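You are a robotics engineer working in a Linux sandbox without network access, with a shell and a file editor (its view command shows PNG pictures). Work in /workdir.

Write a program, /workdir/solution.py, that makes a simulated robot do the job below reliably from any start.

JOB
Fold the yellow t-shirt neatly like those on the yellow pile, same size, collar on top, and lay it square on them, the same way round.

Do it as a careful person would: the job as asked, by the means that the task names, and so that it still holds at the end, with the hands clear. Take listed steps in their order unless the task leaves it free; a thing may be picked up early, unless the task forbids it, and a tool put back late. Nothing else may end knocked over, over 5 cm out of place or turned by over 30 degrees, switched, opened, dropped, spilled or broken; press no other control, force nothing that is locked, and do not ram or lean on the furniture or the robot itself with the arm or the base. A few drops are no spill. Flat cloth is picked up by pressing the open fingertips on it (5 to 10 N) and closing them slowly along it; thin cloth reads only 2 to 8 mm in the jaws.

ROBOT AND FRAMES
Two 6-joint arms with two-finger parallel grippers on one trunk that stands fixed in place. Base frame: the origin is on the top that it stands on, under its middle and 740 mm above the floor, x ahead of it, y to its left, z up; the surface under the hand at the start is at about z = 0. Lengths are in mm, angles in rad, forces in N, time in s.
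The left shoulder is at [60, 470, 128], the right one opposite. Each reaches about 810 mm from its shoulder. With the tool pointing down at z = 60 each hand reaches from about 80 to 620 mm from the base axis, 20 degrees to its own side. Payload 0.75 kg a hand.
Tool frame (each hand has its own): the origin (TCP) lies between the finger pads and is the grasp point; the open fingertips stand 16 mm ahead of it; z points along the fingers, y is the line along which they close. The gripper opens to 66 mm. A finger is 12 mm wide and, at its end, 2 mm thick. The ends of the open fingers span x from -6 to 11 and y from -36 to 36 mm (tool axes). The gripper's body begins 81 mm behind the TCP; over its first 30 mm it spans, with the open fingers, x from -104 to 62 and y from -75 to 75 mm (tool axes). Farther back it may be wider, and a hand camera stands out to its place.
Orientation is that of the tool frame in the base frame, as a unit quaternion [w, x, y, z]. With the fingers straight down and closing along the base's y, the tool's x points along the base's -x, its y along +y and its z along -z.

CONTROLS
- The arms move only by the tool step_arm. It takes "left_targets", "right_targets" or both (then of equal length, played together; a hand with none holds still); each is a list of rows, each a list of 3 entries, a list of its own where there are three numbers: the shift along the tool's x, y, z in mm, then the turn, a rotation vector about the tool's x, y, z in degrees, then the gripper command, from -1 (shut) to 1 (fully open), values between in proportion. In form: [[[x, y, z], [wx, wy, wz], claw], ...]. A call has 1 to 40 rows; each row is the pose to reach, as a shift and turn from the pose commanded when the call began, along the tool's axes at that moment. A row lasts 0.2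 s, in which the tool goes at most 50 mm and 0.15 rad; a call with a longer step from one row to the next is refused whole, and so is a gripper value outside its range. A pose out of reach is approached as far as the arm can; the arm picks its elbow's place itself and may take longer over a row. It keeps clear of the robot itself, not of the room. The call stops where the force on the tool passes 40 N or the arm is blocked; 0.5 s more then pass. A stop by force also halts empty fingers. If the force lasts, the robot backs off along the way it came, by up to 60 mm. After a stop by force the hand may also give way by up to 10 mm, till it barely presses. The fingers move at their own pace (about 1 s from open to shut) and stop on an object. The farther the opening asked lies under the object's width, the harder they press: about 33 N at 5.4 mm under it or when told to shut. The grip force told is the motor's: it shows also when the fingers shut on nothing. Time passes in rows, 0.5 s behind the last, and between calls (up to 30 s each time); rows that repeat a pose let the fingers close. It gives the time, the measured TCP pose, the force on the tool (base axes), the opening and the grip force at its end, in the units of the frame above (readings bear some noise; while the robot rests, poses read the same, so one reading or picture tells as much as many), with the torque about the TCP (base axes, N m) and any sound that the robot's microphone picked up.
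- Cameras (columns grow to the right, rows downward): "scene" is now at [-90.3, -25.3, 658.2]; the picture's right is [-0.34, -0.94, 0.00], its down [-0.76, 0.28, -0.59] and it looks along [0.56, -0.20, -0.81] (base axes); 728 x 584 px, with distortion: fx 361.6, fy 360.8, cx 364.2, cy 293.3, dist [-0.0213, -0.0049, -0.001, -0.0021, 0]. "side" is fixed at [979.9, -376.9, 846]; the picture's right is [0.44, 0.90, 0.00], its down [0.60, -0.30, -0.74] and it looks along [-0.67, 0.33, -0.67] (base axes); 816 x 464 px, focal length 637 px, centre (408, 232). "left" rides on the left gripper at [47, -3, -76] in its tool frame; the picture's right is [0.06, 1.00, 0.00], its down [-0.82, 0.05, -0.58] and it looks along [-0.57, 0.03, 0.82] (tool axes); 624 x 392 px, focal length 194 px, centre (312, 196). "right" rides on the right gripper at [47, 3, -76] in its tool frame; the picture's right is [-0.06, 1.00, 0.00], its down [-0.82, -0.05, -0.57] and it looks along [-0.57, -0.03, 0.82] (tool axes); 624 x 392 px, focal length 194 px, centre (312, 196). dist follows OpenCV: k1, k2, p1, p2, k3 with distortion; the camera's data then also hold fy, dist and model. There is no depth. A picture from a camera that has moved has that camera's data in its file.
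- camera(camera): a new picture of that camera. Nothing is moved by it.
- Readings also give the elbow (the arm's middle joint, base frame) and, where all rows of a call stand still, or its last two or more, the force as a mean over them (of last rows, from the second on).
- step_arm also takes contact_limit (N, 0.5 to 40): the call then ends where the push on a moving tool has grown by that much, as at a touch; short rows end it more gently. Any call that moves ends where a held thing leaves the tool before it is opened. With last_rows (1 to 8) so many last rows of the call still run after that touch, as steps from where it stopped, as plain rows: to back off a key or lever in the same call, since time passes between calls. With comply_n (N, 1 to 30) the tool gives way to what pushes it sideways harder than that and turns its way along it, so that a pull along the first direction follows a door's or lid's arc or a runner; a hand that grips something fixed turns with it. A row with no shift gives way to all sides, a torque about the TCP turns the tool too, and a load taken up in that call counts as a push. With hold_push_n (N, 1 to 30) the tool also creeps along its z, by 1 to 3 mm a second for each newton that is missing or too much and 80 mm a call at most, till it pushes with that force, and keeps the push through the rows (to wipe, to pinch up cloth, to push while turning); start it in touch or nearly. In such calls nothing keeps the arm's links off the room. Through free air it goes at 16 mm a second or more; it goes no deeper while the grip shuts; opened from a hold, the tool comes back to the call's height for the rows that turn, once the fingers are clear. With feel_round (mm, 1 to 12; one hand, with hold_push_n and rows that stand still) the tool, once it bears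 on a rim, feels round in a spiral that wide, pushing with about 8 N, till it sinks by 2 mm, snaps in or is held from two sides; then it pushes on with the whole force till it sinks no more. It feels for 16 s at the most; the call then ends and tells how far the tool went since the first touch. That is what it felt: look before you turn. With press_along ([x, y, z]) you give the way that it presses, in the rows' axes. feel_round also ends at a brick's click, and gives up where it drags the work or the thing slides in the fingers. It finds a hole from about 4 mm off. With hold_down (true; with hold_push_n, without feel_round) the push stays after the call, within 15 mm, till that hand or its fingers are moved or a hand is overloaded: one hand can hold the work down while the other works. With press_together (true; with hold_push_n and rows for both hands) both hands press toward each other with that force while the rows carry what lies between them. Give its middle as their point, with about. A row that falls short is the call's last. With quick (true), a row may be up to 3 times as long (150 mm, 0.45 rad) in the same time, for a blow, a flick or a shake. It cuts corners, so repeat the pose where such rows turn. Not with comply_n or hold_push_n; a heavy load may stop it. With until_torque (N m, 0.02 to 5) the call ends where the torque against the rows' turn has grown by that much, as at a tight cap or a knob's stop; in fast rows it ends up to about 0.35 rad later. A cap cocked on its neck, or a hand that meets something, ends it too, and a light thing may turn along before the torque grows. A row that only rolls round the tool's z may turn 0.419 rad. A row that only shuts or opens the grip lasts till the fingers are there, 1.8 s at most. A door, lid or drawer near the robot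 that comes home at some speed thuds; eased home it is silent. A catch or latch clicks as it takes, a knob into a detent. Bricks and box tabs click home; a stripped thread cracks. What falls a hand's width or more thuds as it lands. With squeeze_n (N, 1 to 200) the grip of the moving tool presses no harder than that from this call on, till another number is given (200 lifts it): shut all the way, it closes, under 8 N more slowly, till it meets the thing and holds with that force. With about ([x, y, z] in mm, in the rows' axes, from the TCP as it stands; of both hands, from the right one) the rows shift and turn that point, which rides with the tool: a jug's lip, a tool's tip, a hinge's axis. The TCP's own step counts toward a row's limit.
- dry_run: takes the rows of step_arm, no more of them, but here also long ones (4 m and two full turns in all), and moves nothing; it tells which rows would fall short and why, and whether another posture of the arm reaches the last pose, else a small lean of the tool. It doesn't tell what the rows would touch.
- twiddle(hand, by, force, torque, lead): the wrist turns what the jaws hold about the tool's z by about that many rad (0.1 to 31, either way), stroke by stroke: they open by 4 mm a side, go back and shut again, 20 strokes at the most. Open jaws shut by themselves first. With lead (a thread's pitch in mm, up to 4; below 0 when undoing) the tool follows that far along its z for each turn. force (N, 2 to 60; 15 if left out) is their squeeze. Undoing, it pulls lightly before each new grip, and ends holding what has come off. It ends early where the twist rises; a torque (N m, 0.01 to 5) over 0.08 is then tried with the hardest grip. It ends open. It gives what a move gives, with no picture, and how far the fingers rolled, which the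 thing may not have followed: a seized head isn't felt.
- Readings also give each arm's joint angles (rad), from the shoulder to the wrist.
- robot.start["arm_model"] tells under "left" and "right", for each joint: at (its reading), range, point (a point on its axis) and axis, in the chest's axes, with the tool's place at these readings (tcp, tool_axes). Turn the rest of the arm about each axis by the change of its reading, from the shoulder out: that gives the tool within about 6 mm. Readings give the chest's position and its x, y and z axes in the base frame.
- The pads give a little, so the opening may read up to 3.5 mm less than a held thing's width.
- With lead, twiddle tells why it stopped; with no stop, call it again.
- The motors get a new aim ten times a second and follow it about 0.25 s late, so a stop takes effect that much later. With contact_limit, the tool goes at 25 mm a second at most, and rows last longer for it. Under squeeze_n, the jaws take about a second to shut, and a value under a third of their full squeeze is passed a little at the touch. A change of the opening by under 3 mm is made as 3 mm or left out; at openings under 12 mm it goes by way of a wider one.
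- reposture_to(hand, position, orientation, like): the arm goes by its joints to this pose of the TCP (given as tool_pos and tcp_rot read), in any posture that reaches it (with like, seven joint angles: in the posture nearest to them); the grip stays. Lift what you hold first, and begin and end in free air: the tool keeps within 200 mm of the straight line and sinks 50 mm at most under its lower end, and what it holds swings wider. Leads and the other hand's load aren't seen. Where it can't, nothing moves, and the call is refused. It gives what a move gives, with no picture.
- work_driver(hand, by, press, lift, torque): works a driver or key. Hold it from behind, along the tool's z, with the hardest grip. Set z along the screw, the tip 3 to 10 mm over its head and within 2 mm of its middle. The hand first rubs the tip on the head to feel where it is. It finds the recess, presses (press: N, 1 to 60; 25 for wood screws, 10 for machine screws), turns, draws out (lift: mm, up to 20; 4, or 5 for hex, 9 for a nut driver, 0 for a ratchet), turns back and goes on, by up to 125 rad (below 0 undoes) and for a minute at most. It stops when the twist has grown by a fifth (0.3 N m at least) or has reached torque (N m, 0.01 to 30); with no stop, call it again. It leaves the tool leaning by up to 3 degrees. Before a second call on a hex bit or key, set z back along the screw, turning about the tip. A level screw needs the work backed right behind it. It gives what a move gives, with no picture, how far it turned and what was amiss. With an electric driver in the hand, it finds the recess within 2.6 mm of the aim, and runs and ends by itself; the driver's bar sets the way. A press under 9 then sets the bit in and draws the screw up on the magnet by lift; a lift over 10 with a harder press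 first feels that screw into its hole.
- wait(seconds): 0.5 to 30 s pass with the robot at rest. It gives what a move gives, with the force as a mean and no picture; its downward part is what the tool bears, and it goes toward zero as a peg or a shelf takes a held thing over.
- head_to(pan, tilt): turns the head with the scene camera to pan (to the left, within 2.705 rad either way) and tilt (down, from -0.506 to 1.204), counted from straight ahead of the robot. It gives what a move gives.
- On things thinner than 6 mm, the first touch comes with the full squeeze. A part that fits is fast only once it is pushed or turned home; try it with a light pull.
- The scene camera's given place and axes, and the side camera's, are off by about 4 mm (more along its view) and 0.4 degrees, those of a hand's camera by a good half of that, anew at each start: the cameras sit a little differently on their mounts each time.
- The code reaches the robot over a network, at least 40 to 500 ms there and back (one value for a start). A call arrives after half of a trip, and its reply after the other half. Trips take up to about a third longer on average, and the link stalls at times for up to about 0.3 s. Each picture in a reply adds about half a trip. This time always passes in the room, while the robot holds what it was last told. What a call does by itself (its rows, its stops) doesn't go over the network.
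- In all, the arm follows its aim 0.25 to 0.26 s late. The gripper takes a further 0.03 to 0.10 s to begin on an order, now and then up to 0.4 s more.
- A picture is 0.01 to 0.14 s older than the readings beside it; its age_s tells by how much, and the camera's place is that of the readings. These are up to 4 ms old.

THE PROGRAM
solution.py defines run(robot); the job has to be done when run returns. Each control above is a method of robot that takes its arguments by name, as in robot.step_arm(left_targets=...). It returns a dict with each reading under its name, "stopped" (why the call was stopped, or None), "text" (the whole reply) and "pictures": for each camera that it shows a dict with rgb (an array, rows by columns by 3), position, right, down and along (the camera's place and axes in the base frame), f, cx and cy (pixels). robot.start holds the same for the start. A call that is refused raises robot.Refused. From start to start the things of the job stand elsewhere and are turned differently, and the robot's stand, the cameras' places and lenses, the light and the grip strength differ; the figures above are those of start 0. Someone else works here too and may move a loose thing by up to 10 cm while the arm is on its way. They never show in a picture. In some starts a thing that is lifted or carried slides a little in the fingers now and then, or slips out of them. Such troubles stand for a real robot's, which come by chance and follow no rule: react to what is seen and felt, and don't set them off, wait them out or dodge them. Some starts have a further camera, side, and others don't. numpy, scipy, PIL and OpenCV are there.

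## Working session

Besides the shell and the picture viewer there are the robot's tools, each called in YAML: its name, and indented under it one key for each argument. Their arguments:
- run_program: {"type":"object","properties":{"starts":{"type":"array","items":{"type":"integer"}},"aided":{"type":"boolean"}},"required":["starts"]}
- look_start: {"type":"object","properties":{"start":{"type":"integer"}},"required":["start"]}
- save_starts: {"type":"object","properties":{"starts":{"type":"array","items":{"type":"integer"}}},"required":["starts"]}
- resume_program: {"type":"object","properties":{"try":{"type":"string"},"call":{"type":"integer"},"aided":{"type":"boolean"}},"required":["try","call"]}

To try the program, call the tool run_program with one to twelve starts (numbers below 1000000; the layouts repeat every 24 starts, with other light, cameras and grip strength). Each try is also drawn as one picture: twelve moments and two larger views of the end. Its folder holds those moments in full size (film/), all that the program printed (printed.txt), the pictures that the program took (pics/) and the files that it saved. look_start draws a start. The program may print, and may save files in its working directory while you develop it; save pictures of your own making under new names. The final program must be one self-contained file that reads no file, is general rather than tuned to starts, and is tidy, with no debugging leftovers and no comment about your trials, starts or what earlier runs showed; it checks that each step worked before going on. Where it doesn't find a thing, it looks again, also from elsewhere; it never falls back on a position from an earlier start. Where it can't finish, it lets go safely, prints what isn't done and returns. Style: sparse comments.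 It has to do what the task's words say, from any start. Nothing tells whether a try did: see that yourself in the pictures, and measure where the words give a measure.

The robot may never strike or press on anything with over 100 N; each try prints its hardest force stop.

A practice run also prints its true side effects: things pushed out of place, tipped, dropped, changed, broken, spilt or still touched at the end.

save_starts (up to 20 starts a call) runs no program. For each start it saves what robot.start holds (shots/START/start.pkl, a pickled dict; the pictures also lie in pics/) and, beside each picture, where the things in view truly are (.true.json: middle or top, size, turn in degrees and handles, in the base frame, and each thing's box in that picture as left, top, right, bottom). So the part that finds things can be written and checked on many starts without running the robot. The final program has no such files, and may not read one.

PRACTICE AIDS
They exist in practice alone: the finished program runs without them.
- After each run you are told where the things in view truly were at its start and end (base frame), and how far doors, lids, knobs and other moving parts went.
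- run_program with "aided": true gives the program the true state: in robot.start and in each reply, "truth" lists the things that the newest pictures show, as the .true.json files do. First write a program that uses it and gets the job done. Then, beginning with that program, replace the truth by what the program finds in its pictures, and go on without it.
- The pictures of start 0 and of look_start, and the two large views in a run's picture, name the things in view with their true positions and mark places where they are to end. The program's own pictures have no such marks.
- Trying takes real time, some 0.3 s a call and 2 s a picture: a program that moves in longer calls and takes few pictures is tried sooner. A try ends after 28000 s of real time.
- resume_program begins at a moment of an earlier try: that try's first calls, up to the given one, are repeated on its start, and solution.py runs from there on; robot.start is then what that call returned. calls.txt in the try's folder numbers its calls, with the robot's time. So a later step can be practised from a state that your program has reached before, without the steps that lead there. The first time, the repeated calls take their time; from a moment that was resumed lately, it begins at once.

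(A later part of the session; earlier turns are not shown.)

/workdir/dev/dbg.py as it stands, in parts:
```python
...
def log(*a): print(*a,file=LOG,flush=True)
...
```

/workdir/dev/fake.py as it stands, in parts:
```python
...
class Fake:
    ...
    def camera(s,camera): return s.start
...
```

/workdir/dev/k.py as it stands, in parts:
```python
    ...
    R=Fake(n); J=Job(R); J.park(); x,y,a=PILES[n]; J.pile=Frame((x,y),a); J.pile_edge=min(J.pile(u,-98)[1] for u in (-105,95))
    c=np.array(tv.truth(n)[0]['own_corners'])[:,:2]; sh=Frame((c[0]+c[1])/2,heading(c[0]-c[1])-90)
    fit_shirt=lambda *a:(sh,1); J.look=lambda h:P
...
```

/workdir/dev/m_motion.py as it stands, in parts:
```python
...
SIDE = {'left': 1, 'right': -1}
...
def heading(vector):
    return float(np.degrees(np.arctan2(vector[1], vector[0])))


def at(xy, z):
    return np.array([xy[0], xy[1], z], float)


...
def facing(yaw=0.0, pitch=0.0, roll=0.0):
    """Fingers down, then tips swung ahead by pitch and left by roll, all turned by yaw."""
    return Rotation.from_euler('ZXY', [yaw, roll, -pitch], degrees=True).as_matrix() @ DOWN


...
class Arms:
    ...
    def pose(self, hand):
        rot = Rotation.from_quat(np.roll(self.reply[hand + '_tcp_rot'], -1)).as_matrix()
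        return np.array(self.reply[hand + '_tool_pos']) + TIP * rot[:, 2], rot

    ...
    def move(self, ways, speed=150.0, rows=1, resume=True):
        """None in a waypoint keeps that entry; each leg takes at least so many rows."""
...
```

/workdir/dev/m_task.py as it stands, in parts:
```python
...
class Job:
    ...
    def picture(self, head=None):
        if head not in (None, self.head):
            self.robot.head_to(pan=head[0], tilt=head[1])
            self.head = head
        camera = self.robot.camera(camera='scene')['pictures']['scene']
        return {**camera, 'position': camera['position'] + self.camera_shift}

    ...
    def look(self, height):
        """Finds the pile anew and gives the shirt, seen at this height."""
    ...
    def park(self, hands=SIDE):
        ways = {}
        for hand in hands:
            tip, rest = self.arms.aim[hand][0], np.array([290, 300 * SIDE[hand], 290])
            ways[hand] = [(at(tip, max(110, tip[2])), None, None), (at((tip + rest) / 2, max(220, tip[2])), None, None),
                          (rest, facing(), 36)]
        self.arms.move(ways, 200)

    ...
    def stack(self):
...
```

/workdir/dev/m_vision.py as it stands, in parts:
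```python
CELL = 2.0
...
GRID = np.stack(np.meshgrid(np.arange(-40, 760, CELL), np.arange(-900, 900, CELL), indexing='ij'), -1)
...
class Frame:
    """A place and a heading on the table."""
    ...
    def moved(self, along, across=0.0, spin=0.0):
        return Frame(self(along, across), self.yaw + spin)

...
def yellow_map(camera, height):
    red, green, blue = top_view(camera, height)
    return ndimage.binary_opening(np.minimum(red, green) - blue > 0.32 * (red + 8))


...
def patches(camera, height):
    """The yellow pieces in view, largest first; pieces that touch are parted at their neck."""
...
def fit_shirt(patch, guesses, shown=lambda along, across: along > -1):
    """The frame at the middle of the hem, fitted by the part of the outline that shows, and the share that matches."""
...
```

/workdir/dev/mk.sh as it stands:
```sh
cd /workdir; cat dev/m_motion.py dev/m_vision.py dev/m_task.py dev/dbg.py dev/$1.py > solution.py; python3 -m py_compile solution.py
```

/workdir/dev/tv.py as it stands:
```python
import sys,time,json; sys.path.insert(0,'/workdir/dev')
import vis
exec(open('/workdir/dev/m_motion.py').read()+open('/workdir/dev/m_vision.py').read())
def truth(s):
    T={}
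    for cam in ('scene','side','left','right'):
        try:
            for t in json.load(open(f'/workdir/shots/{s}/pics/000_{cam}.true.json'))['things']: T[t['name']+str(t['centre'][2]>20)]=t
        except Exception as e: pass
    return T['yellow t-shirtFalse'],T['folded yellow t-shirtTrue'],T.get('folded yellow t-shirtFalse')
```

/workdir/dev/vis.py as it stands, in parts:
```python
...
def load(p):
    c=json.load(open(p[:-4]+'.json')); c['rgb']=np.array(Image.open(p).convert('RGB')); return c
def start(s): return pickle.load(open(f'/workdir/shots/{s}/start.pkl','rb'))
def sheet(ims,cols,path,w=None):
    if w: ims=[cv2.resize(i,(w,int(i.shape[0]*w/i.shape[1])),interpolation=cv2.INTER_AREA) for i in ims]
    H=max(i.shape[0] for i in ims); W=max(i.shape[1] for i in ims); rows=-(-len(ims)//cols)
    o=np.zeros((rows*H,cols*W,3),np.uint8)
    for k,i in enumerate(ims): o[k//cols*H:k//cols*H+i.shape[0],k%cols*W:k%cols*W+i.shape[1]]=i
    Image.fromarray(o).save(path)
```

View /workdir/runs/031_start9/film.png

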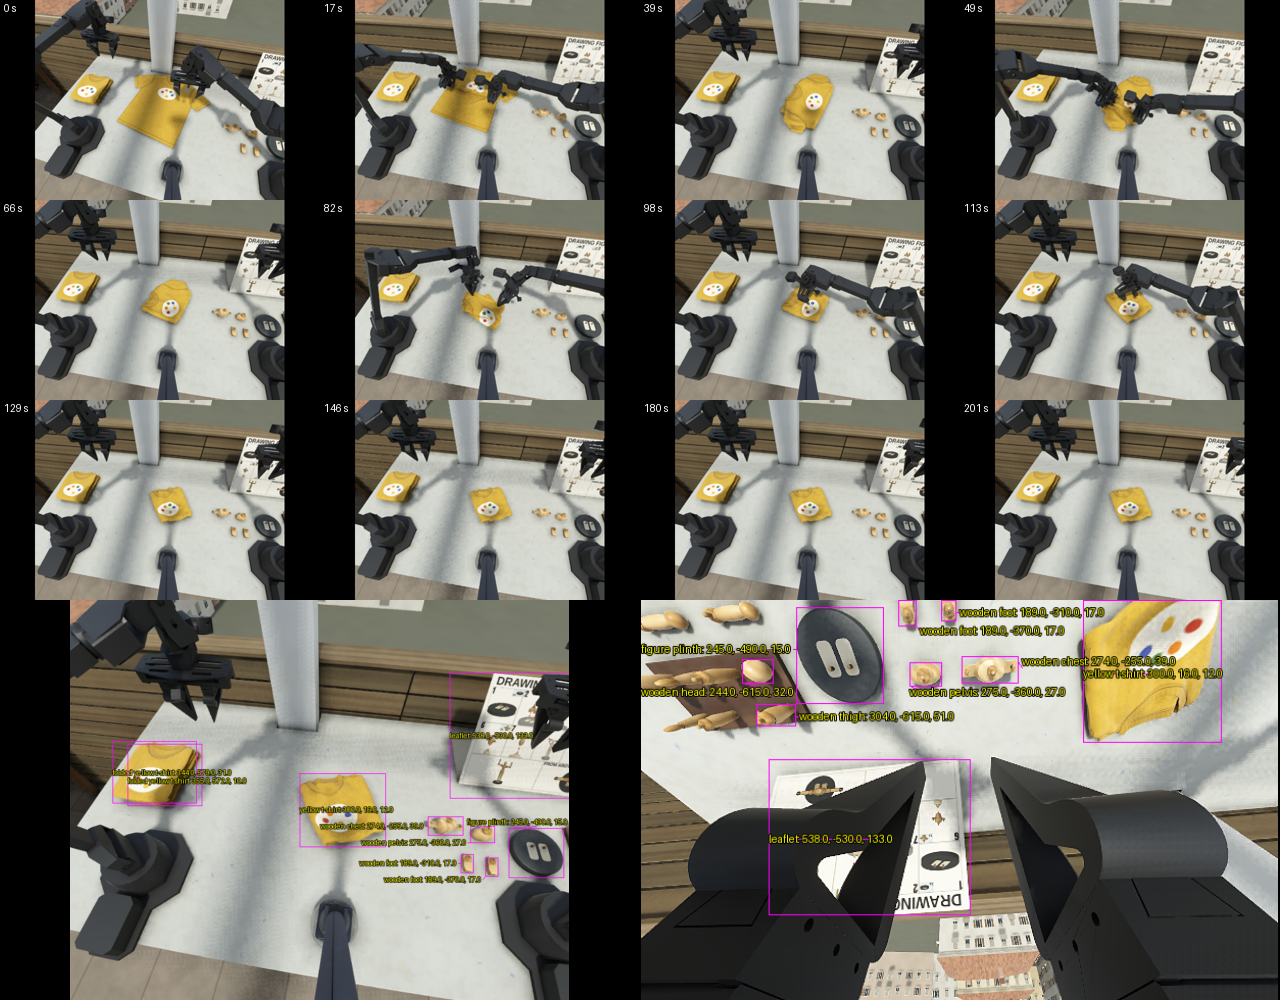

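```bash
cd /workdir/dev; cat > lg.sh <<'E'
# lg.sh RUNDIRPREFIX [grep -E pattern to keep]
d=$(ls -d /workdir/runs/$1* | head -1); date; cat $d/log.txt | grep -v "stops so far" | grep -E "${2:-.}" | sed 's/  */ /g; s/\[ /[/g; s/, /,/g' | cut -c1-170
E
bash lg.sh 031_start2 "^(pile|fold |bundle|seen|shirt|above|RESULT|table|clamp|scoop|lay|TROUBLE|print|press|slide)"; ls ../runs/031_start2/pics/*.png | xargs -n1 basename | sed 's/.png//' | xargs;  ls ../runs/031_start9/pics/*.png | xargs -n1 basename | sed 's/.png//' | xargs
```

```text
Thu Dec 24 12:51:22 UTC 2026
pile <[206. 243.] 23.8> (<[197.3 234.4] 23.8>,array([204. ,175.1])) 122.0
shirt <[223.1 -27.9] -7.2> 1.0
seen [array([-1.7,-6.2]),array([-4.6,17.6])]
press t13.0 w24 | l [444 72 -6] e[3 -1 11] F[6 -4 14] op 54.4 1 | r [413 -170 -6] e[3 1 9] F[2 2 12] op 54.0 0 
press t13.9 w30 | r [413 -170 -13] e[5 2 16] F[3 2 20] op 53.6 0 
pile <[203.1 248.7] 23.7> (<[194.6 239.9] 23.7>,array([203.8,174.7])) 128.0
fold <[293.9 -157.5] 73.5> [82.4 0. ] ([(15,-160,165),(80,-210,211),(170,-189,189)],'u',[(-70,0,229),(0,-2,225),(70,-1,225)])
pile <[203.1 248.6] 23.7> (<[194.5 239.8] 24.2>,array([203.6,174.4])) 128.0
fold <[294. -157.6] 73.5> [82.4 0. ] ([(15,-160,165),(80,-210,211),(170,-189,189)],'u',[(-70,0,230),(0,-2,225),(70,-1,225)])
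press t50.0 w406 | l [258 24 -6] e[0 -3 11] F[-1 2 11] op 52.2 0 | r [219 -106 -6] e[2 5 14] F[-2 -3 20] op 54.0 0 
press t50.9 w423 | l [258 24 -16] e[1 -7 20] F[0 -1 20] op 52.5 1 
pile <[203.1 248.6] 23.8> (<[194.5 239.7] 23.3>,array([203.6,174.6])) 128.0
fold <[254.5 -147.6] 78.7> [88.4 0. ] ([(15,-158,84),(80,-206,93),(170,-187,102)],'u',[(-70,-2,228),(0,-1,227),(70,0,225)])
pile <[203.1 248.6] 23.7> (<[194.6 239.6] 24.2>,array([203.7,175. ])) 128.0
fold <[254.6 -147.6] 78.7> [88.5 -0. ] ([(15,-158,84),(80,-206,93),(170,-189,102)],'u',[(-70,-2,228),(0,-1,227),(70,0,225)])
press t77.3 w637 | l [372 -4 -6] e[-1 -2 11] F[-1 2 12] op 52.9 0 | r [346 -137 -6] e[3 3 12] F[1 1 17] op 53.6 0 
press t78.2 w646 | l [372 -4 -16] e[1 -6 20] F[4 -3 19] op 52.9 1 | r [346 -137 -9] e[4 4 15] F[-2 -3 19] op 53.6 0 
pile <[203.1 248.6] 23.8> (<[194.5 240. ] 21.8>,array([203.5,175.2])) 128.0
fold <[275.3 -148. ] 81.9> [85.8 0. ] ([(15,-66,97),(80,-67,99),(170,-72,102)],'u',[(-70,0,211),(0,0,219),(70,0,225)])
pile <[203.1 248.6] 23.7> (<[194.4 240. ] 23.7>,array([204.4,174.3])) 128.0
bundle <[272.9 -35.3] 82.8> [221.6 168.6] [-25.5 -14.8] ([(-90,-82,83),(0,-85,84),(80,-86,85)],'u',[(-70,-113,110),(0,-108,111),(70,-109,110)])
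press t106.4 w826 | r [273 -35 -3] e[1 2 11] F[-4 -5 14] op 62.2 0 
slide t109.9 w859 | r [315 -142 -3] e[2 5 12] F[8 15 8] op 62.2 0 
pile <[203.2 248.6] 23.7> (<[194.4 239.8] 24.2>,array([204.5,173.9])) 128.0
bundle <[313.1 -148.2] 103.1> [165.3 211.8] [-12.2 12.1] ([(-90,-28,96),(0,-103,102),(80,-37,101)],'u',[(-70,-80,10),(0,-83,85),(70,-85,80)])
TROUBLE the shirt did not slide along
pile <[203.1 248.7] 23.7> (<[194.6 240.1] 22.2>,array([203.5,174.8])) 128.0
bundle <[315. -146.] 15.3> [215.1 167.6] [-15. -13.3] ([(-90,-82,79),(0,-84,83),(80,-84,85)],'u',[(-70,-114,108),(0,-103,109),(70,-102,107)])
press t120.2 w894 | r [315 -146 -3] e[2 2 11] F[1 2 17] op 61.4 0 
slide t123.8 w923 | r [315 -142 -3] e[2 0 10] F[-9 -15 14] op 61.4 0 
pile <[203.1 248.6] 23.7> (<[194.6 240.2] 22.7>,array([203.9,174.7])) 128.0
bundle <[316. -144.3] 14.6> [215. 167.9] [-14.4 -12.5] ([(-90,-83,78),(0,-84,84),(80,-84,86)],'u',[(-70,-112,107),(0,-103,110),(70,-104,107)])
print_from_above t129.3 w939 | l [192 244 193] e[-2 3 4] F[4 -4 6] op 65.9 0 
above [-27.9 6. ] -4.0915711263525125
pile <[203.1 248.6] 23.7> (<[194.4 240. ] 23.7>,array([204. ,174.3])) 128.0
bundle <[316.1 -144.7] 15.1> [215.1 168.1] [-14.5 -11.8] ([(-90,-82,79),(0,-84,85),(80,-85,86)],'u',[(-70,-113,107),(0,-103,110),(70,-103,108)])
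scoop t136.5 w950 | l [334 -50 39] e[0 -1 3] F[4 -2 5] op 65.9 0 
press t142.5 w962 | r [330 -197 2] e[2 0 6] F[3 1 10] op 61.8 0 
scoop t143.8 w974 | l [334 -50 17] e[1 -2 18] F[-2 8 17] op 65.1 0 
table 6.021025829792059
scoop t145.2 w987 | l [332 -59 27] e[0 -1 8] F[-8 13 5] op 65.9 0 
scoop t148.5 w1028 | l [310 -149 25] e[7 1 8] F[-9 23 10] op 65.9 0 
scoop t150.4 w1055 | l [315 -127 19] e[0 -2 0] F[10 -19 -7] op 8.5 33 
clamp [6. 16.8]
lay t158.7 w1277 | l [337 -199 183] e[-2 -1 -8] F[2 -2 -6] op 8.1 32 
pile <[203.1 248.7] 23.8> (<[194.1 239.5] 24.3>,array([203.2,174.7])) 128.0
lay t162.7 w1370 | l [250 148 183] e[2 -2 0] F[10 -13 1] op 8.1 33 
lay t167.3 w1482 | l [214 261 58] e[2 -2 3] F[3 -1 8] op 8.1 32 
lay t168.7 w1513 | l [214 261 72] e[0 -1 0] F[3 -3 -8] op 43.7 0 
lay t170.5 w1546 | l [151 261 72] e[7 -2 4] F[-4 3 11] op 42.9 0 
lay t172.9 w1586 | l [211 362 70] e[1 -4 5] F[-13 -10 14] op 42.2 0 
print_from_above t176.3 w1635 | l [192 244 223] e[0 3 3] F[2 0 7] op 63.6 0 
above [62.5 44.9] -20.107411249268523
RESULT [87.4 45.2] -16.01584012291601
000_left 000_right 000_scene 000_side 002_side 004_scene 006_scene 008_scene 024_side 025_scene 026_scene 028_scene 045_side 046_scene 047_scene 049_scene 065_side 067_scene 068_scene 070_scene 075_side 076_scene 078_side 079_scene 081_scene 086_side 087_scene 089_left 091_side 092_scene 096_scene 104_side 107_scene 116_left 118_side 119_scene 120_side
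000_left 000_right 000_scene 000_side 002_side 004_scene 006_scene 008_scene 024_side 025_scene 026_scene 028_scene 045_side 046_scene 047_scene 049_scene 065_side 066_scene 067_scene 069_scene 074_side 075_scene 077_side 078_scene 080_scene 085_side 086_scene 088_left 091_side 092_scene 096_scene 101_side 103_left 105_side 106_scene 109_scene 117_side 119_left 121_side 122_scene 125_scene 133_side 134_scene 135_side
```

View /workdir/runs/031_start2/film.png

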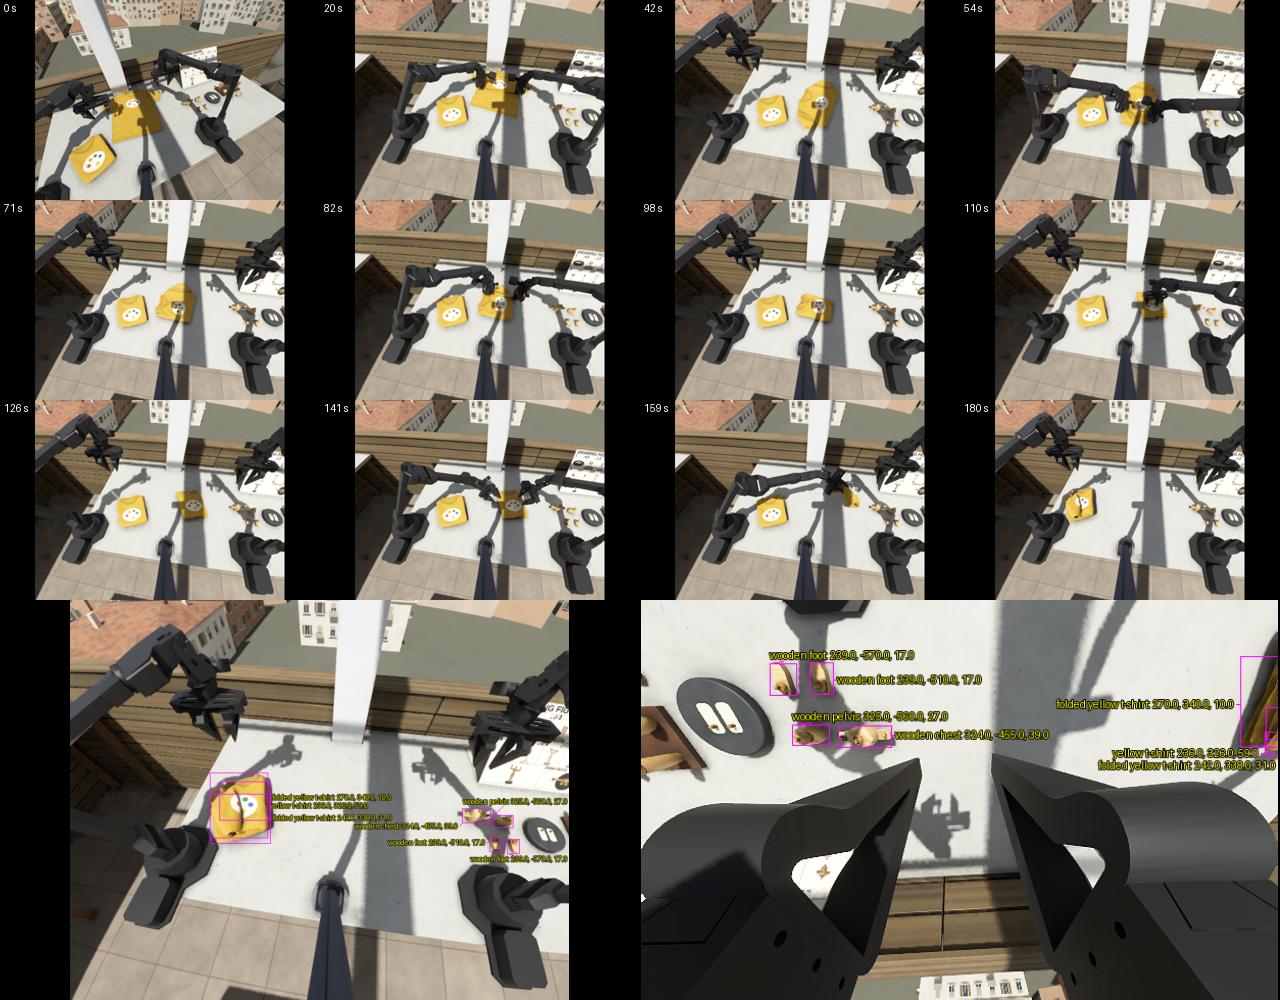

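```bash
cd /workdir/dev; cat tips.py
```

```text
from tv import *
import pickle,glob,sys
ims=[]
for r in sys.argv[1:]:
  for f in sorted(glob.glob(f'/workdir/runs/{r}*/view*.pkl')):
    tag,c,P=pickle.load(open(f,'rb'))
    for h,(tip,rot,op) in P.items():
        if tip[2]>100: continue
        q=project(c,np.array([tip+s*op/2*rot[:,1] for s in (-1,1)])); m=q.mean(0); s=4; W=310
        im=cv2.warpAffine(c['rgb'],np.array([[s,0,W/2-s*m[0]],[0,s,W/2-s*m[1]]]),(W,W),flags=cv2.INTER_CUBIC)
        for p in q: cv2.drawMarker(im,tuple(((p-m)*s+W/2).round().astype(int)),(255,0,0),cv2.MARKER_CROSS,9,1)
        k=np.linalg.norm(project(c,tip+[0,10,0])-project(c,tip))*s; cv2.line(im,(5,10),(5+int(k),10),(0,255,0),2)
        cv2.putText(im,f'{r} {f[-6:-4]} {h}',(5,W-8),0,.6,(255,0,255),2); ims.append(im)
vis.sheet(ims,6,'/workdir/tmp/a.png')
```

```bash
cd /workdir/dev; sed -i "s/        if tip\[2\]>100: continue/        if tip[2]>100 or op>60 and 'all' not in sys.argv: continue/" tips.py; python3 tips.py 031_start9 031_start2
```

```text
(no output)
```

View /workdir/tmp/a.png

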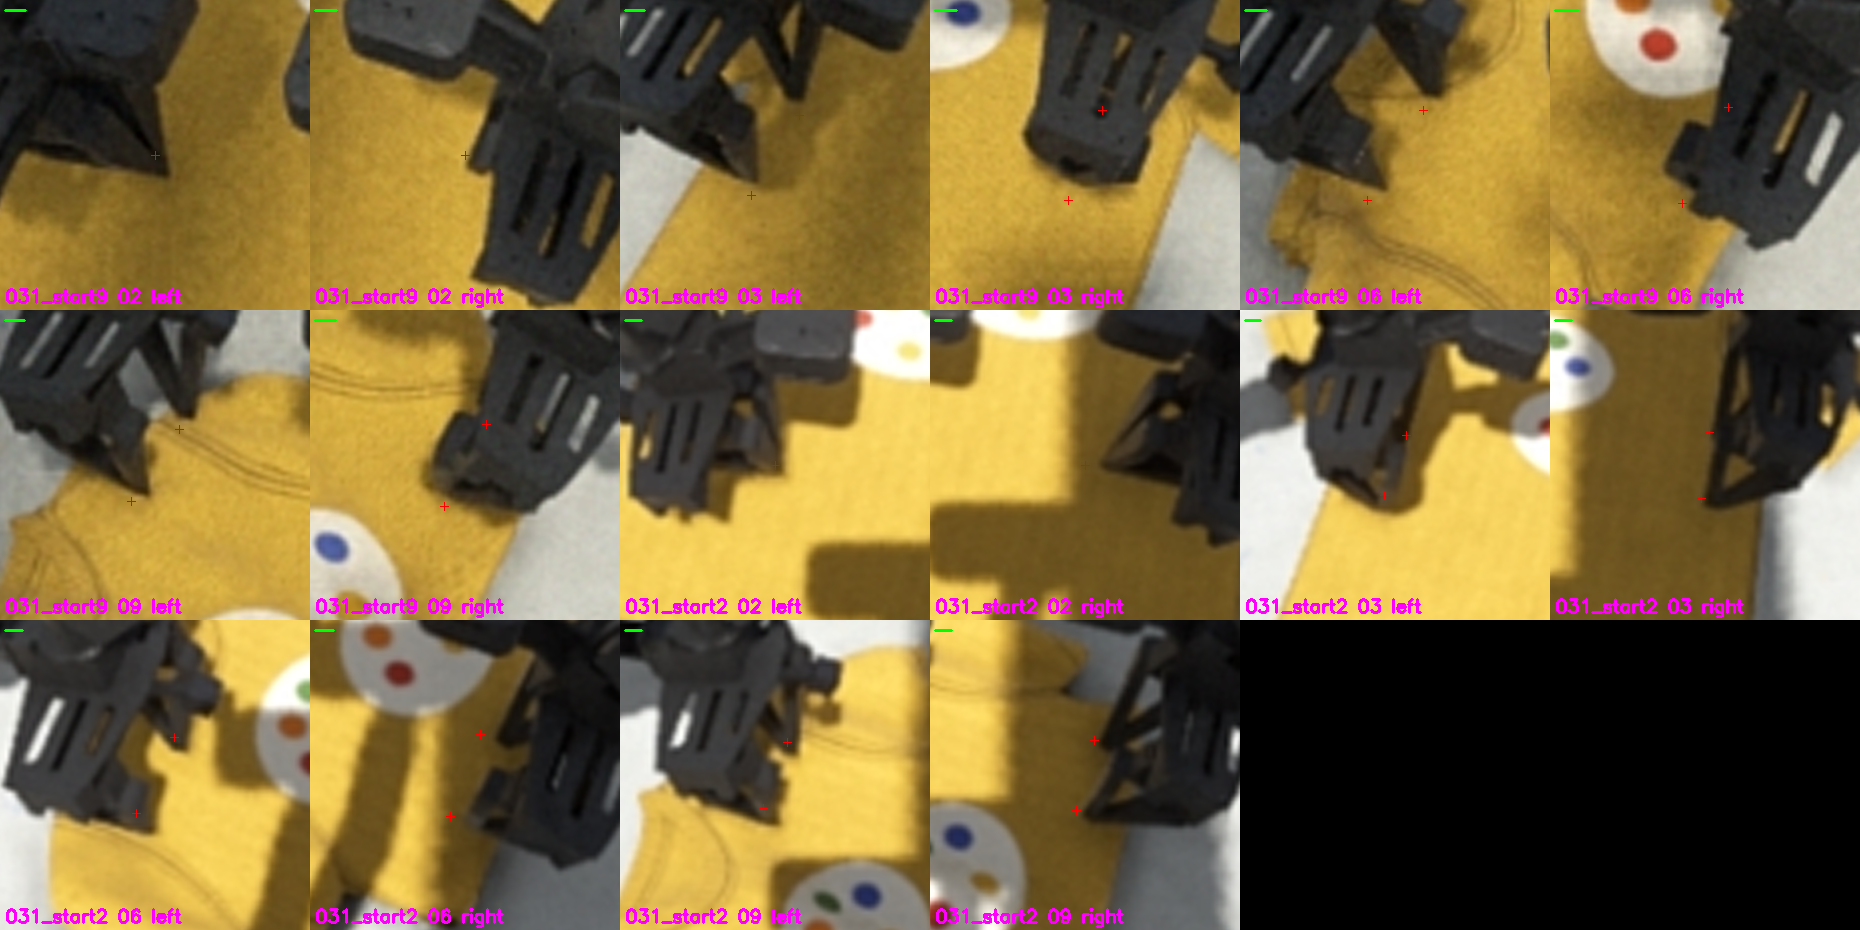

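```bash
cd /workdir/dev; cat > c1.py <<'E'
def run(robot):
    import pickle
    J=Job(robot); A=J.arms; J.park(); patch=J.look(3)
    shirt,_=fit_shirt(patch,[Frame(patch.middle,yaw).moved(-230) for yaw in (-30,0,30)])
    data=[]; bench=Frame((295,np.clip(J.pile_edge-285,-200,-70)),72)
    def shot(name,g,h):
        A.move({k:[(at(p,h),r,54)] for k,(p,r) in g.items()})
        for k in g: data.append((name,k,robot.camera(camera=k)['pictures'][k],A.pose(k),A.reply[k+'_joint angles']))
    hem={h:(shirt(210,122*s),facing(shirt.yaw-90*s,10)) for h,s in SIDE.items()}
    shot('hem',hem,140); shot('hem',hem,80); shot('hem',hem,25); J.park()
    for n,v in (('s1',86),('s2',-40)):
        f=bench.moved(0,v); g={'left':(f(164),facing(f.yaw,-18)),'right':(f(28),facing(f.yaw,22))}
        shot(n,g,140); shot(n,g,70); J.park()
    shot('mid',{h:(shirt(150,130*s),facing(shirt.yaw,0)) for h,s in SIDE.items()},120)
    pickle.dump((J.view,data,robot.start['truth']),open('cal.pkl','wb'))
E
bash mk.sh c1
```

```text
(no output)
```

run_program:
  starts: [9,2,6,5]
  aided: true

```text
start 9: the program ran to its end; ended at 41 s after 30 calls; force stops 0; side effects: none; picture: runs/032_start9/film.png
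truly, at the start (base frame, mm): yellow t-shirt middle [371.0, 128.0, 2.0], its own corners (two of the hem, then the upper outer ends) [[178.0, 337.0, 2.0], [111.0, 11.0, 2.0], [433.0, -142.0, 3.0], [534.0, 352.0, 3.0]], the middle of its top edge [570.0, 87.0, 2.0], 100% lying open; folded yellow t-shirt middle [344.0, 579.0, 31.0], turned -88.0 degrees; wooden chest middle [274.0, -255.0, 39.0], turned -90.0 degrees; folded yellow t-shirt middle [355.0, 572.0, 10.0], turned -91.0 degrees; wooden foot middle [189.0, -310.0, 17.0], turned -90.0 degrees; wooden pelvis middle [275.0, -360.0, 27.0], turned -90.0 degrees; wooden foot middle [189.0, -370.0, 17.0], turned -90.0 degrees
truly, at the end (base frame, mm): yellow t-shirt middle [371.0, 128.0, 2.0], its own corners (two of the hem, then the upper outer ends) [[178.0, 337.0, 2.0], [111.0, 11.0, 2.0], [433.0, -142.0, 3.0], [534.0, 352.0, 3.0]], the middle of its top edge [570.0, 87.0, 2.0], 100% lying open; wooden chest middle [274.0, -255.0, 39.0], turned -90.0 degrees; folded yellow t-shirt middle [344.0, 579.0, 31.0], turned -88.0 degrees; folded yellow t-shirt middle [355.0, 572.0, 10.0], turned -91.0 degrees; wooden foot middle [189.0, -310.0, 17.0], turned -90.0 degrees; wooden pelvis middle [275.0, -360.0, 27.0], turned -90.0 degrees; wooden foot middle [189.0, -370.0, 17.0], turned -90.0 degrees

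start 2: the program ran to its end; ended at 40 s after 30 calls; force stops 0; side effects: none; picture: runs/032_start2/film.png
truly, at the start (base frame, mm): yellow t-shirt middle [458.0, -56.0, 2.0], its own corners (two of the hem, then the upper outer ends) [[250.0, 139.0, 2.0], [207.0, -191.0, 2.0], [540.0, -321.0, 3.0], [605.0, 178.0, 3.0]], the middle of its top edge [657.0, -81.0, 4.0], 100% lying open; folded yellow t-shirt middle [215.0, 247.0, 31.0], turned -67.0 degrees; folded yellow t-shirt middle [228.0, 243.0, 10.0], turned -69.0 degrees; wooden chest middle [324.0, -455.0, 39.0], turned -90.0 degrees; wooden foot middle [239.0, -510.0, 17.0], turned -90.0 degrees; wooden pelvis middle [325.0, -560.0, 27.0], turned -90.0 degrees; wooden foot middle [239.0, -570.0, 17.0], turned -90.0 degrees
truly, at the end (base frame, mm): yellow t-shirt middle [458.0, -56.0, 2.0], its own corners (two of the hem, then the upper outer ends) [[250.0, 139.0, 2.0], [207.0, -191.0, 2.0], [540.0, -321.0, 3.0], [605.0, 178.0, 3.0]], the middle of its top edge [657.0, -81.0, 4.0], 100% lying open; folded yellow t-shirt middle [215.0, 247.0, 31.0], turned -67.0 degrees; folded yellow t-shirt middle [228.0, 243.0, 10.0], turned -69.0 degrees; wooden chest middle [324.0, -455.0, 39.0], turned -90.0 degrees; wooden foot middle [239.0, -510.0, 17.0], turned -90.0 degrees; wooden pelvis middle [325.0, -560.0, 27.0], turned -90.0 degrees; wooden foot middle [239.0, -570.0, 17.0], turned -90.0 degrees

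start 6: the program ran to its end; ended at 40 s after 30 calls; force stops 0; side effects: none; picture: runs/032_start6/film.png
truly, at the start (base frame, mm): yellow t-shirt middle [464.0, -102.0, 2.0], its own corners (two of the hem, then the upper outer ends) [[243.0, 77.0, 2.0], [224.0, -255.0, 2.0], [566.0, -359.0, 3.0], [595.0, 140.0, 4.0]], the middle of its top edge [666.0, -111.0, 2.0], 100% lying open; folded yellow t-shirt middle [248.0, 255.0, 31.0], turned -109.0 degrees; folded yellow t-shirt middle [254.0, 246.0, 10.0], turned -112.0 degrees; wooden chest middle [324.0, -455.0, 39.0], turned -90.0 degrees; wooden foot middle [239.0, -510.0, 17.0], turned -90.0 degrees; wooden pelvis middle [325.0, -560.0, 27.0], turned -90.0 degrees; wooden foot middle [239.0, -570.0, 17.0], turned -90.0 degrees
truly, at the end (base frame, mm): yellow t-shirt middle [464.0, -102.0, 2.0], its own corners (two of the hem, then the upper outer ends) [[243.0, 77.0, 2.0], [224.0, -255.0, 2.0], [566.0, -359.0, 3.0], [595.0, 140.0, 4.0]], the middle of its top edge [666.0, -111.0, 2.0], 100% lying open; wooden chest middle [324.0, -455.0, 39.0], turned -90.0 degrees; folded yellow t-shirt middle [248.0, 255.0, 31.0], turned -109.0 degrees; folded yellow t-shirt middle [254.0, 246.0, 10.0], turned -112.0 degrees; wooden foot middle [239.0, -510.0, 17.0], turned -90.0 degrees; wooden pelvis middle [325.0, -560.0, 27.0], turned -90.0 degrees; wooden foot middle [239.0, -570.0, 17.0], turned -90.0 degrees

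start 5: the program ran to its end; ended at 42 s after 30 calls; force stops 0; side effects: none; picture: runs/032_start5/film.png
truly, at the start (base frame, mm): yellow t-shirt middle [394.0, -66.0, 2.0], its own corners (two of the hem, then the upper outer ends) [[133.0, 50.0, 2.0], [202.0, -276.0, 2.0], [558.0, -289.0, 3.0], [453.0, 203.0, 3.0]], the middle of its top edge [593.0, -24.0, 2.0], 100% lying open; folded yellow t-shirt middle [222.0, 267.0, 31.0], turned -64.0 degrees; folded yellow t-shirt middle [235.0, 262.0, 10.0], turned -67.0 degrees; wooden chest middle [324.0, -455.0, 39.0], turned -90.0 degrees; wooden foot middle [239.0, -510.0, 17.0], turned -90.0 degrees
truly, at the end (base frame, mm): yellow t-shirt middle [394.0, -66.0, 2.0], its own corners (two of the hem, then the upper outer ends) [[133.0, 50.0, 2.0], [202.0, -276.0, 2.0], [558.0, -289.0, 3.0], [453.0, 203.0, 3.0]], the middle of its top edge [593.0, -24.0, 2.0], 100% lying open; folded yellow t-shirt middle [222.0, 267.0, 31.0], turned -64.0 degrees; folded yellow t-shirt middle [235.0, 262.0, 10.0], turned -67.0 degrees; wooden chest middle [324.0, -455.0, 39.0], turned -90.0 degrees; wooden foot middle [239.0, -510.0, 17.0], turned -90.0 degrees; wooden pelvis middle [325.0, -560.0, 27.0], turned -90.0 degrees; wooden foot middle [239.0, -570.0, 17.0], turned -90.0 degrees
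```

```bash
cd /workdir/dev; cat > reg.py <<'E'
from tv import *
import pickle,glob
np.set_printoptions(precision=1,suppress=True)
def is_yellow(r,g,b): return ndimage.binary_opening(np.minimum(r,g)-b>0.32*(r+8))
def sdf(cells):
    return (ndimage.distance_transform_edt(~cells)-ndimage.distance_transform_edt(cells)+np.where(cells,.5,-.5))*CELL
def register(camera,tip,gap,dbg=None):
    red,green,blue=cv2.split(cv2.GaussianBlur(np.asarray(camera['rgb'],np.float32),(0,0),0.8))
    cloth=is_yellow(red,green,blue)
    lit=ndimage.minimum_filter(red,7)>0.55*ndimage.maximum_filter(red,7)
    rows,cols=np.nonzero(cloth&~ndimage.binary_erosion(cloth,border_value=1)&lit)
    rays=np.stack([(cols+.5-camera['cx'])/camera['f'],(rows+.5-camera['cy'])/camera['f'],np.ones(len(rows))],1)@np.array([camera[k] for k in ('right','down','along')])
    eye=camera['position']-tip
    def land(x):
        R=Rotation.from_rotvec(x[3:6],degrees=True).as_matrix(); e=tip+x[:3]+R@eye; d=rays@R.T
        return e[:2]+d[:,:2]*((3-e[2])/np.minimum(d[:,2],-.05))[:,None]
    def mis(x): return (ndimage.map_coordinates(gap,((land(x)-GRID[0,0])/CELL).T,order=1,mode='nearest')-x[6])*w
    x=np.zeros(7); w=1
    keep=(np.abs(mis(x))<50)&(rays[:,2]<-.4*np.linalg.norm(rays,axis=1)); rays=rays[keep]; rows=rows[keep]; cols=cols[keep]
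    w=-rays[:,2]/np.linalg.norm(rays,axis=1)
    for sc in (12,4,1.5):
        fit=optimize.least_squares(lambda x:np.r_[mis(x),x*[.3,.3,.3,.3,.3,.3,2]],x,loss='cauchy',f_scale=sc,max_nfev=30); x=fit.x
    ok=np.abs(mis(x))<2.5
    if dbg is not None:
        im=camera['rgb'].copy(); im[rows[ok],cols[ok]]=0,0,255; im[rows[~ok],cols[~ok]]=255,0,0; dbg.append(im)
    return x,ok.sum(),ok.mean()
if __name__=='__main__':
  for d in sorted(glob.glob('/workdir/runs/032_*')):
    view,data,T=pickle.load(open(d+'/cal.pkl','rb')); t=[a for a in T if a['name']=='yellow t-shirt'][0]
    p=patches(view,3)[0]; sh,_=fit_shirt(p,[Frame(p.middle,0).moved(-230)]); q=np.array(t['own_corners'])[:,:2]; tr=Frame(q[:2].mean(0),heading(q[0]-q[1])-90)
    print(d[-6:],'scene err',sh(210)-tr(210),round(sh.yaw-tr.yaw,1))
    gap=sdf(p.cells&yellow_map(view,3)); ims=[]
    for h in SIDE:
      for name,k,c,(tip,rot),q in data:
        if k!=h: continue
        t0=time.time(); x,n,f=register(c,tip,gap,ims); print('  ',name,k,int(tip[2]),x[:3],x[3:6],round(x[6],1),n,round(f,2))
    if d.endswith('2'): vis.sheet(ims,4,'/workdir/tmp/a.png',470)
E
python3 reg.py
```

```text
start2 scene err [-5.3 -1.2] 0.2
   hem left 143 [-6.8 -5.8 -2.2] [-2.6 -1.   4.8] 0.8 628 0.92
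   hem left 83 [-6.5 -6.2 -2.8] [-2.6 -1.1  4.5] 1.2 716 0.92
   hem left 28 [-3.8 -8.4 -3.8] [-1.5 -0.6  3.7] 1.0 458 0.96
   s1 left 142 [ -8.3 -11.1   3.7] [-1.4  0.3  4.3] 0.8 580 0.99
   s1 left 73 [ -9.1 -11.7   3. ] [-0.8 -0.1  4.3] 1.5 524 0.98
   s2 left 144 [ -7.2 -10.2   1.2] [-1.  -0.1  4.2] 1.2 691 0.92
   s2 left 70 [-6.9 -9.6  0.1] [-0.4 -0.7  4. ] 1.8 678 0.84
   mid left 124 [-11.5  -9.7  -0.8] [-1.6 -2.   3.9] 0.1 522 0.81
   hem right 142 [-2.6 -6.2 -0.7] [3.  4.5 0.8] 1.1 865 0.92
   hem right 84 [-4.9  9.  -7.9] [2.5 3.2 0.4] -10.1 827 0.82
   hem right 29 [-12.9  41.5  12.1] [-32.2  -0.4  -0.8] -19.9 567 0.75
   s1 right 142 [ -2.4 -12.7   3.5] [0.1 4.7 0.4] 1.4 406 0.99
   s1 right 73 [ 0.4 -7.2  1.7] [-1.9  3.5 -0.4] -1.3 189 1.0
   s2 right 142 [-4.4 -7.4  0.6] [2.2 3.7 0.4] 1.8 485 0.99
   s2 right 74 [6.8 4.9 0.9] [ 1.9  1.8 -0.5] -10.4 297 0.94
   mid right 123 [-5.8 -5.4  3.5] [ 1.   4.5 -0. ] 1.3 470 0.98
start5 scene err [8.  6.9] 0.3
   hem left 143 [1.5 7.4 3.2] [-2.4 -1.2 -1. ] 0.9 950 0.99
   hem left 85 [0.6 6.3 2.6] [-2.4 -1.5 -1.1] 1.2 940 0.96
   hem left 30 [0.2 4.1 3.2] [-0.7 -1.4 -1. ] 1.0 741 0.93
   s1 left 143 [ 4.6 -1.   8. ] [-2.1 -1.3 -0.8] 1.2 764 0.95
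   s1 left 74 [ 4.2 -1.6  6.2] [-1.7 -1.6 -0.9] 1.4 748 0.91
   s2 left 143 [8.5 0.8 6.5] [-2.1 -1.3 -0.9] 1.5 848 0.97
   s2 left 74 [8.  0.3 5.6] [-2.  -1.5 -1. ] 1.9 1040 0.95
   mid left 123 [ 0.8 -2.7  2.4] [-2.  -1.  -1.2] -0.6 578 0.99
   hem right 142 [11.8  3.1  2.3] [0.7 1.2 0.4] 1.3 958 0.93
   hem right 83 [10.9  3.7  1.7] [0.8 0.8 0.3] 1.6 951 0.95
   hem right 27 [10.9  6.4  2. ] [-1.3  0.4  0.3] 1.2 576 0.95
   s1 right 140 [ 1.6  5.6 -0.4] [-0.2 -0.2 -0.6] -1.0 607 0.99
   s1 right 71 [6.2 1.2 1.2] [0.7 0.7 0.6] 0.4 297 1.0
   s2 right 139 [5.8 3.2 3.3] [ 0.2  0.4 -0.2] 0.4 710 0.97
   s2 right 72 [4.6 3.7 0.9] [ 0.7  0.1 -0.9] -0.1 496 0.93
   mid right 121 [33.3 15.3 -8.9] [ 0.3  2.9 -0.3] -6.8 511 0.9
start6 scene err [ -6.6 -10.9] -0.1
   hem left 146 [ -2.8  -5.9 -11.4] [ 3.5 -0.3 -0.7] 0.5 537 0.97
   hem left 87 [ -1.4  -7.1 -10. ] [ 4.  -0.1 -1.5] 0.7 646 0.96
   hem left 33 [1.7 3.8 4.6] [-1.9  3.2 -2.2] 6.1 434 0.94
   s1 left 144 [ 0.5 -3.3 -6.9] [ 4.  -0.5 -1.9] 0.8 467 0.95
   s1 left 74 [  31.3    5.6 -144.8] [-23.7 -23.2  -6. ] -19.0 195 0.86
   s2 left 143 [ -1.3  -5.2 -10.6] [ 4.3 -0.4 -1.5] 1.1 821 0.96
   s2 left 76 [-2.7 -4.  -9.6] [ 4.5 -1.  -2.1] 1.1 807 0.99
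   mid left 124 [-5.5 -3.2 -5.4] [ 3.9 -1.2 -0.9] 1.1 436 0.97
   hem right 142 [ 1.2 -7.5 -3.2] [ 2.5  1.  -6.2] 1.3 791 0.95
   hem right 82 [ 0.6 -7.2 -3.1] [ 2.4  0.8 -6.7] 1.5 779 0.93
   hem right 27 [-2.  -5.9 -2. ] [ 1.   0.4 -7. ] 0.6 553 0.84
   s1 right 140 [-3.5 -9.2  4.5] [ 3.2  3.5 -5.4] 0.3 303 0.99
   s1 right 71 [-1.3  1.1  0.8] [ 2.3  2.8 -5.2] -0.1 81 1.0
   s2 right 141 [-2.8 -6.2 -0.1] [ 3.   1.8 -6.4] 0.6 563 0.98
   s2 right 73 [-3.1 -8.7 -3.9] [ 3.9  0.7 -6.8] -1.0 327 1.0
   mid right 123 [-10.7  -5.7   2.4] [ 1.2 -0.3 -6.5] 1.1 496 0.88
start9 scene err [-0.6 -6.6] 0.1
   hem left 139 [ 2.9 -1.8 -5.7] [ 2.8 -1.7  2.7] 0.3 952 0.96
   hem left 82 [ 0.8 -5.4 -5.6] [ 3.8 -1.8  1.9] 0.1 926 0.99
   hem left 27 [-0.6 -5.7 -5.7] [ 3.2 -2.3  1.3] 0.7 594 1.0
   s1 left 139 [  4.  -11.3  -4.2] [ 2.5 -2.2  2.2] -0.5 928 1.0
   s1 left 69 [ 1.  -9.8 -5.7] [ 2.5 -2.3  0.6] -0.3 580 1.0
   s2 left 142 [  3.1 -11.7  -6.6] [ 3.3 -1.9  3. ] -0.1 1126 0.99
   s2 left 69 [  0.9 -11.   -5.7] [ 3.  -1.9  1.7] 0.3 791 0.99
   mid left 120 [ 0.8 -8.7 -3.2] [ 2.7 -3.7  2.2] -1.2 522 0.99
   hem right 144 [ 3.6 -9.4 -1. ] [-1.  -1.9 -0.2] -0.6 970 0.99
   hem right 85 [ 1.  -9.2  0.1] [-1.1 -2.4  0.2] 0.2 906 0.96
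   hem right 30 [ 0.  -7.9 -0. ] [-2.  -2.5  0.5] 0.5 644 1.0
   s1 right 143 [ 1.1 -8.6 -0.4] [-0.6 -2.4  0.3] -0.9 731 0.99
   s1 right 75 [ 0.5 -6.  -1. ] [-0.6 -2.4  0.7] -1.5 492 1.0
   s2 right 144 [ 1.9 -9.1 -3.8] [-1.  -1.6  0.2] -0.9 934 0.97
   s2 right 75 [-2.  -5.6 -1.9] [-2.1 -1.8  0.6] -1.1 729 1.0
   mid right 122 [ 0.7 -3.4  1.3] [-2.2 -2.7 -0.3] -1.3 543 1.0
```

View /workdir/tmp/a.png

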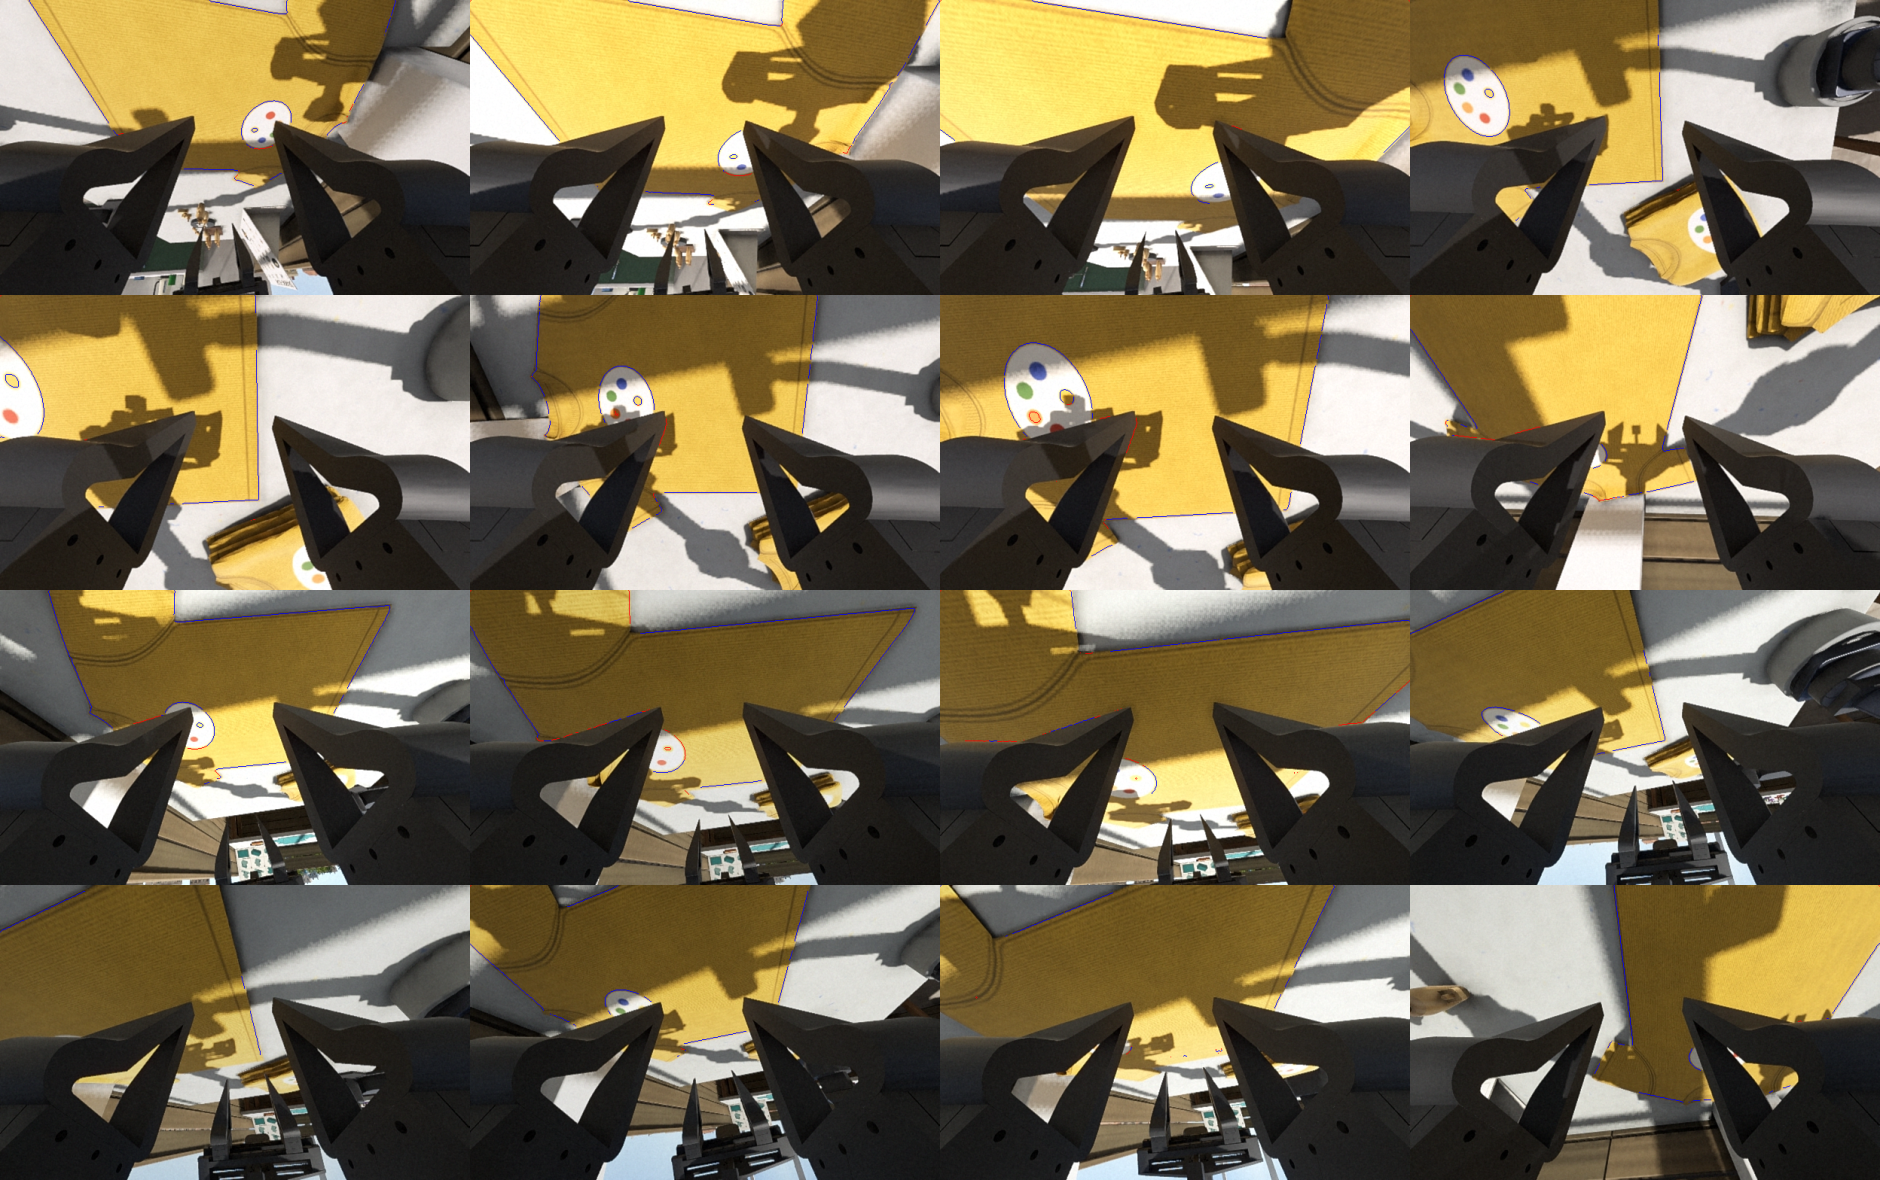

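```bash
cd /workdir/dev; cat > c1.py <<'E'
def run(robot):
    import pickle
    J=Job(robot); A=J.arms; J.park(); patch=J.look(3)
    shirt,_=fit_shirt(patch,[Frame(patch.middle,yaw).moved(-230) for yaw in (-30,0,30)])
    data=[]
    def shot(name,g,h):
        A.move({k:[(at(p,h),r,54)] for k,(p,r) in g.items()})
        for k in g: data.append((name,k,robot.camera(camera=k)['pictures'][k],A.pose(k),A.reply[k+'_joint angles']))
    shot('hem',{h:(shirt(210,122*s),facing(shirt.yaw-90*s,10)) for h,s in SIDE.items()},150)
    shot('tilt',{h:(shirt(110,45*s),facing(shirt.yaw-15*s,-15,-50*s)) for h,s in SIDE.items()},120)
    shot('out',{h:(shirt(170,90*s),facing(80*s,-20)) for h,s in SIDE.items()},160)
    J.park()
    shot('scoop',{'left':(shirt(110,0),facing(-10,0,-57))},90)
    shot('lay',{'left':(shirt(60,110),facing(0,-25,-62))},140)
    shot('pile',{'left':(J.pile(-10),facing(J.pile.yaw,-10))},200)
    shot('pile2',{'left':(J.pile(-50,80),facing(J.pile.yaw-10,-35,-60))},170)
    pickle.dump((J.view,data,robot.start['truth']),open('cal.pkl','wb'))
E
bash mk.sh c1
```

```text
(no output)
```

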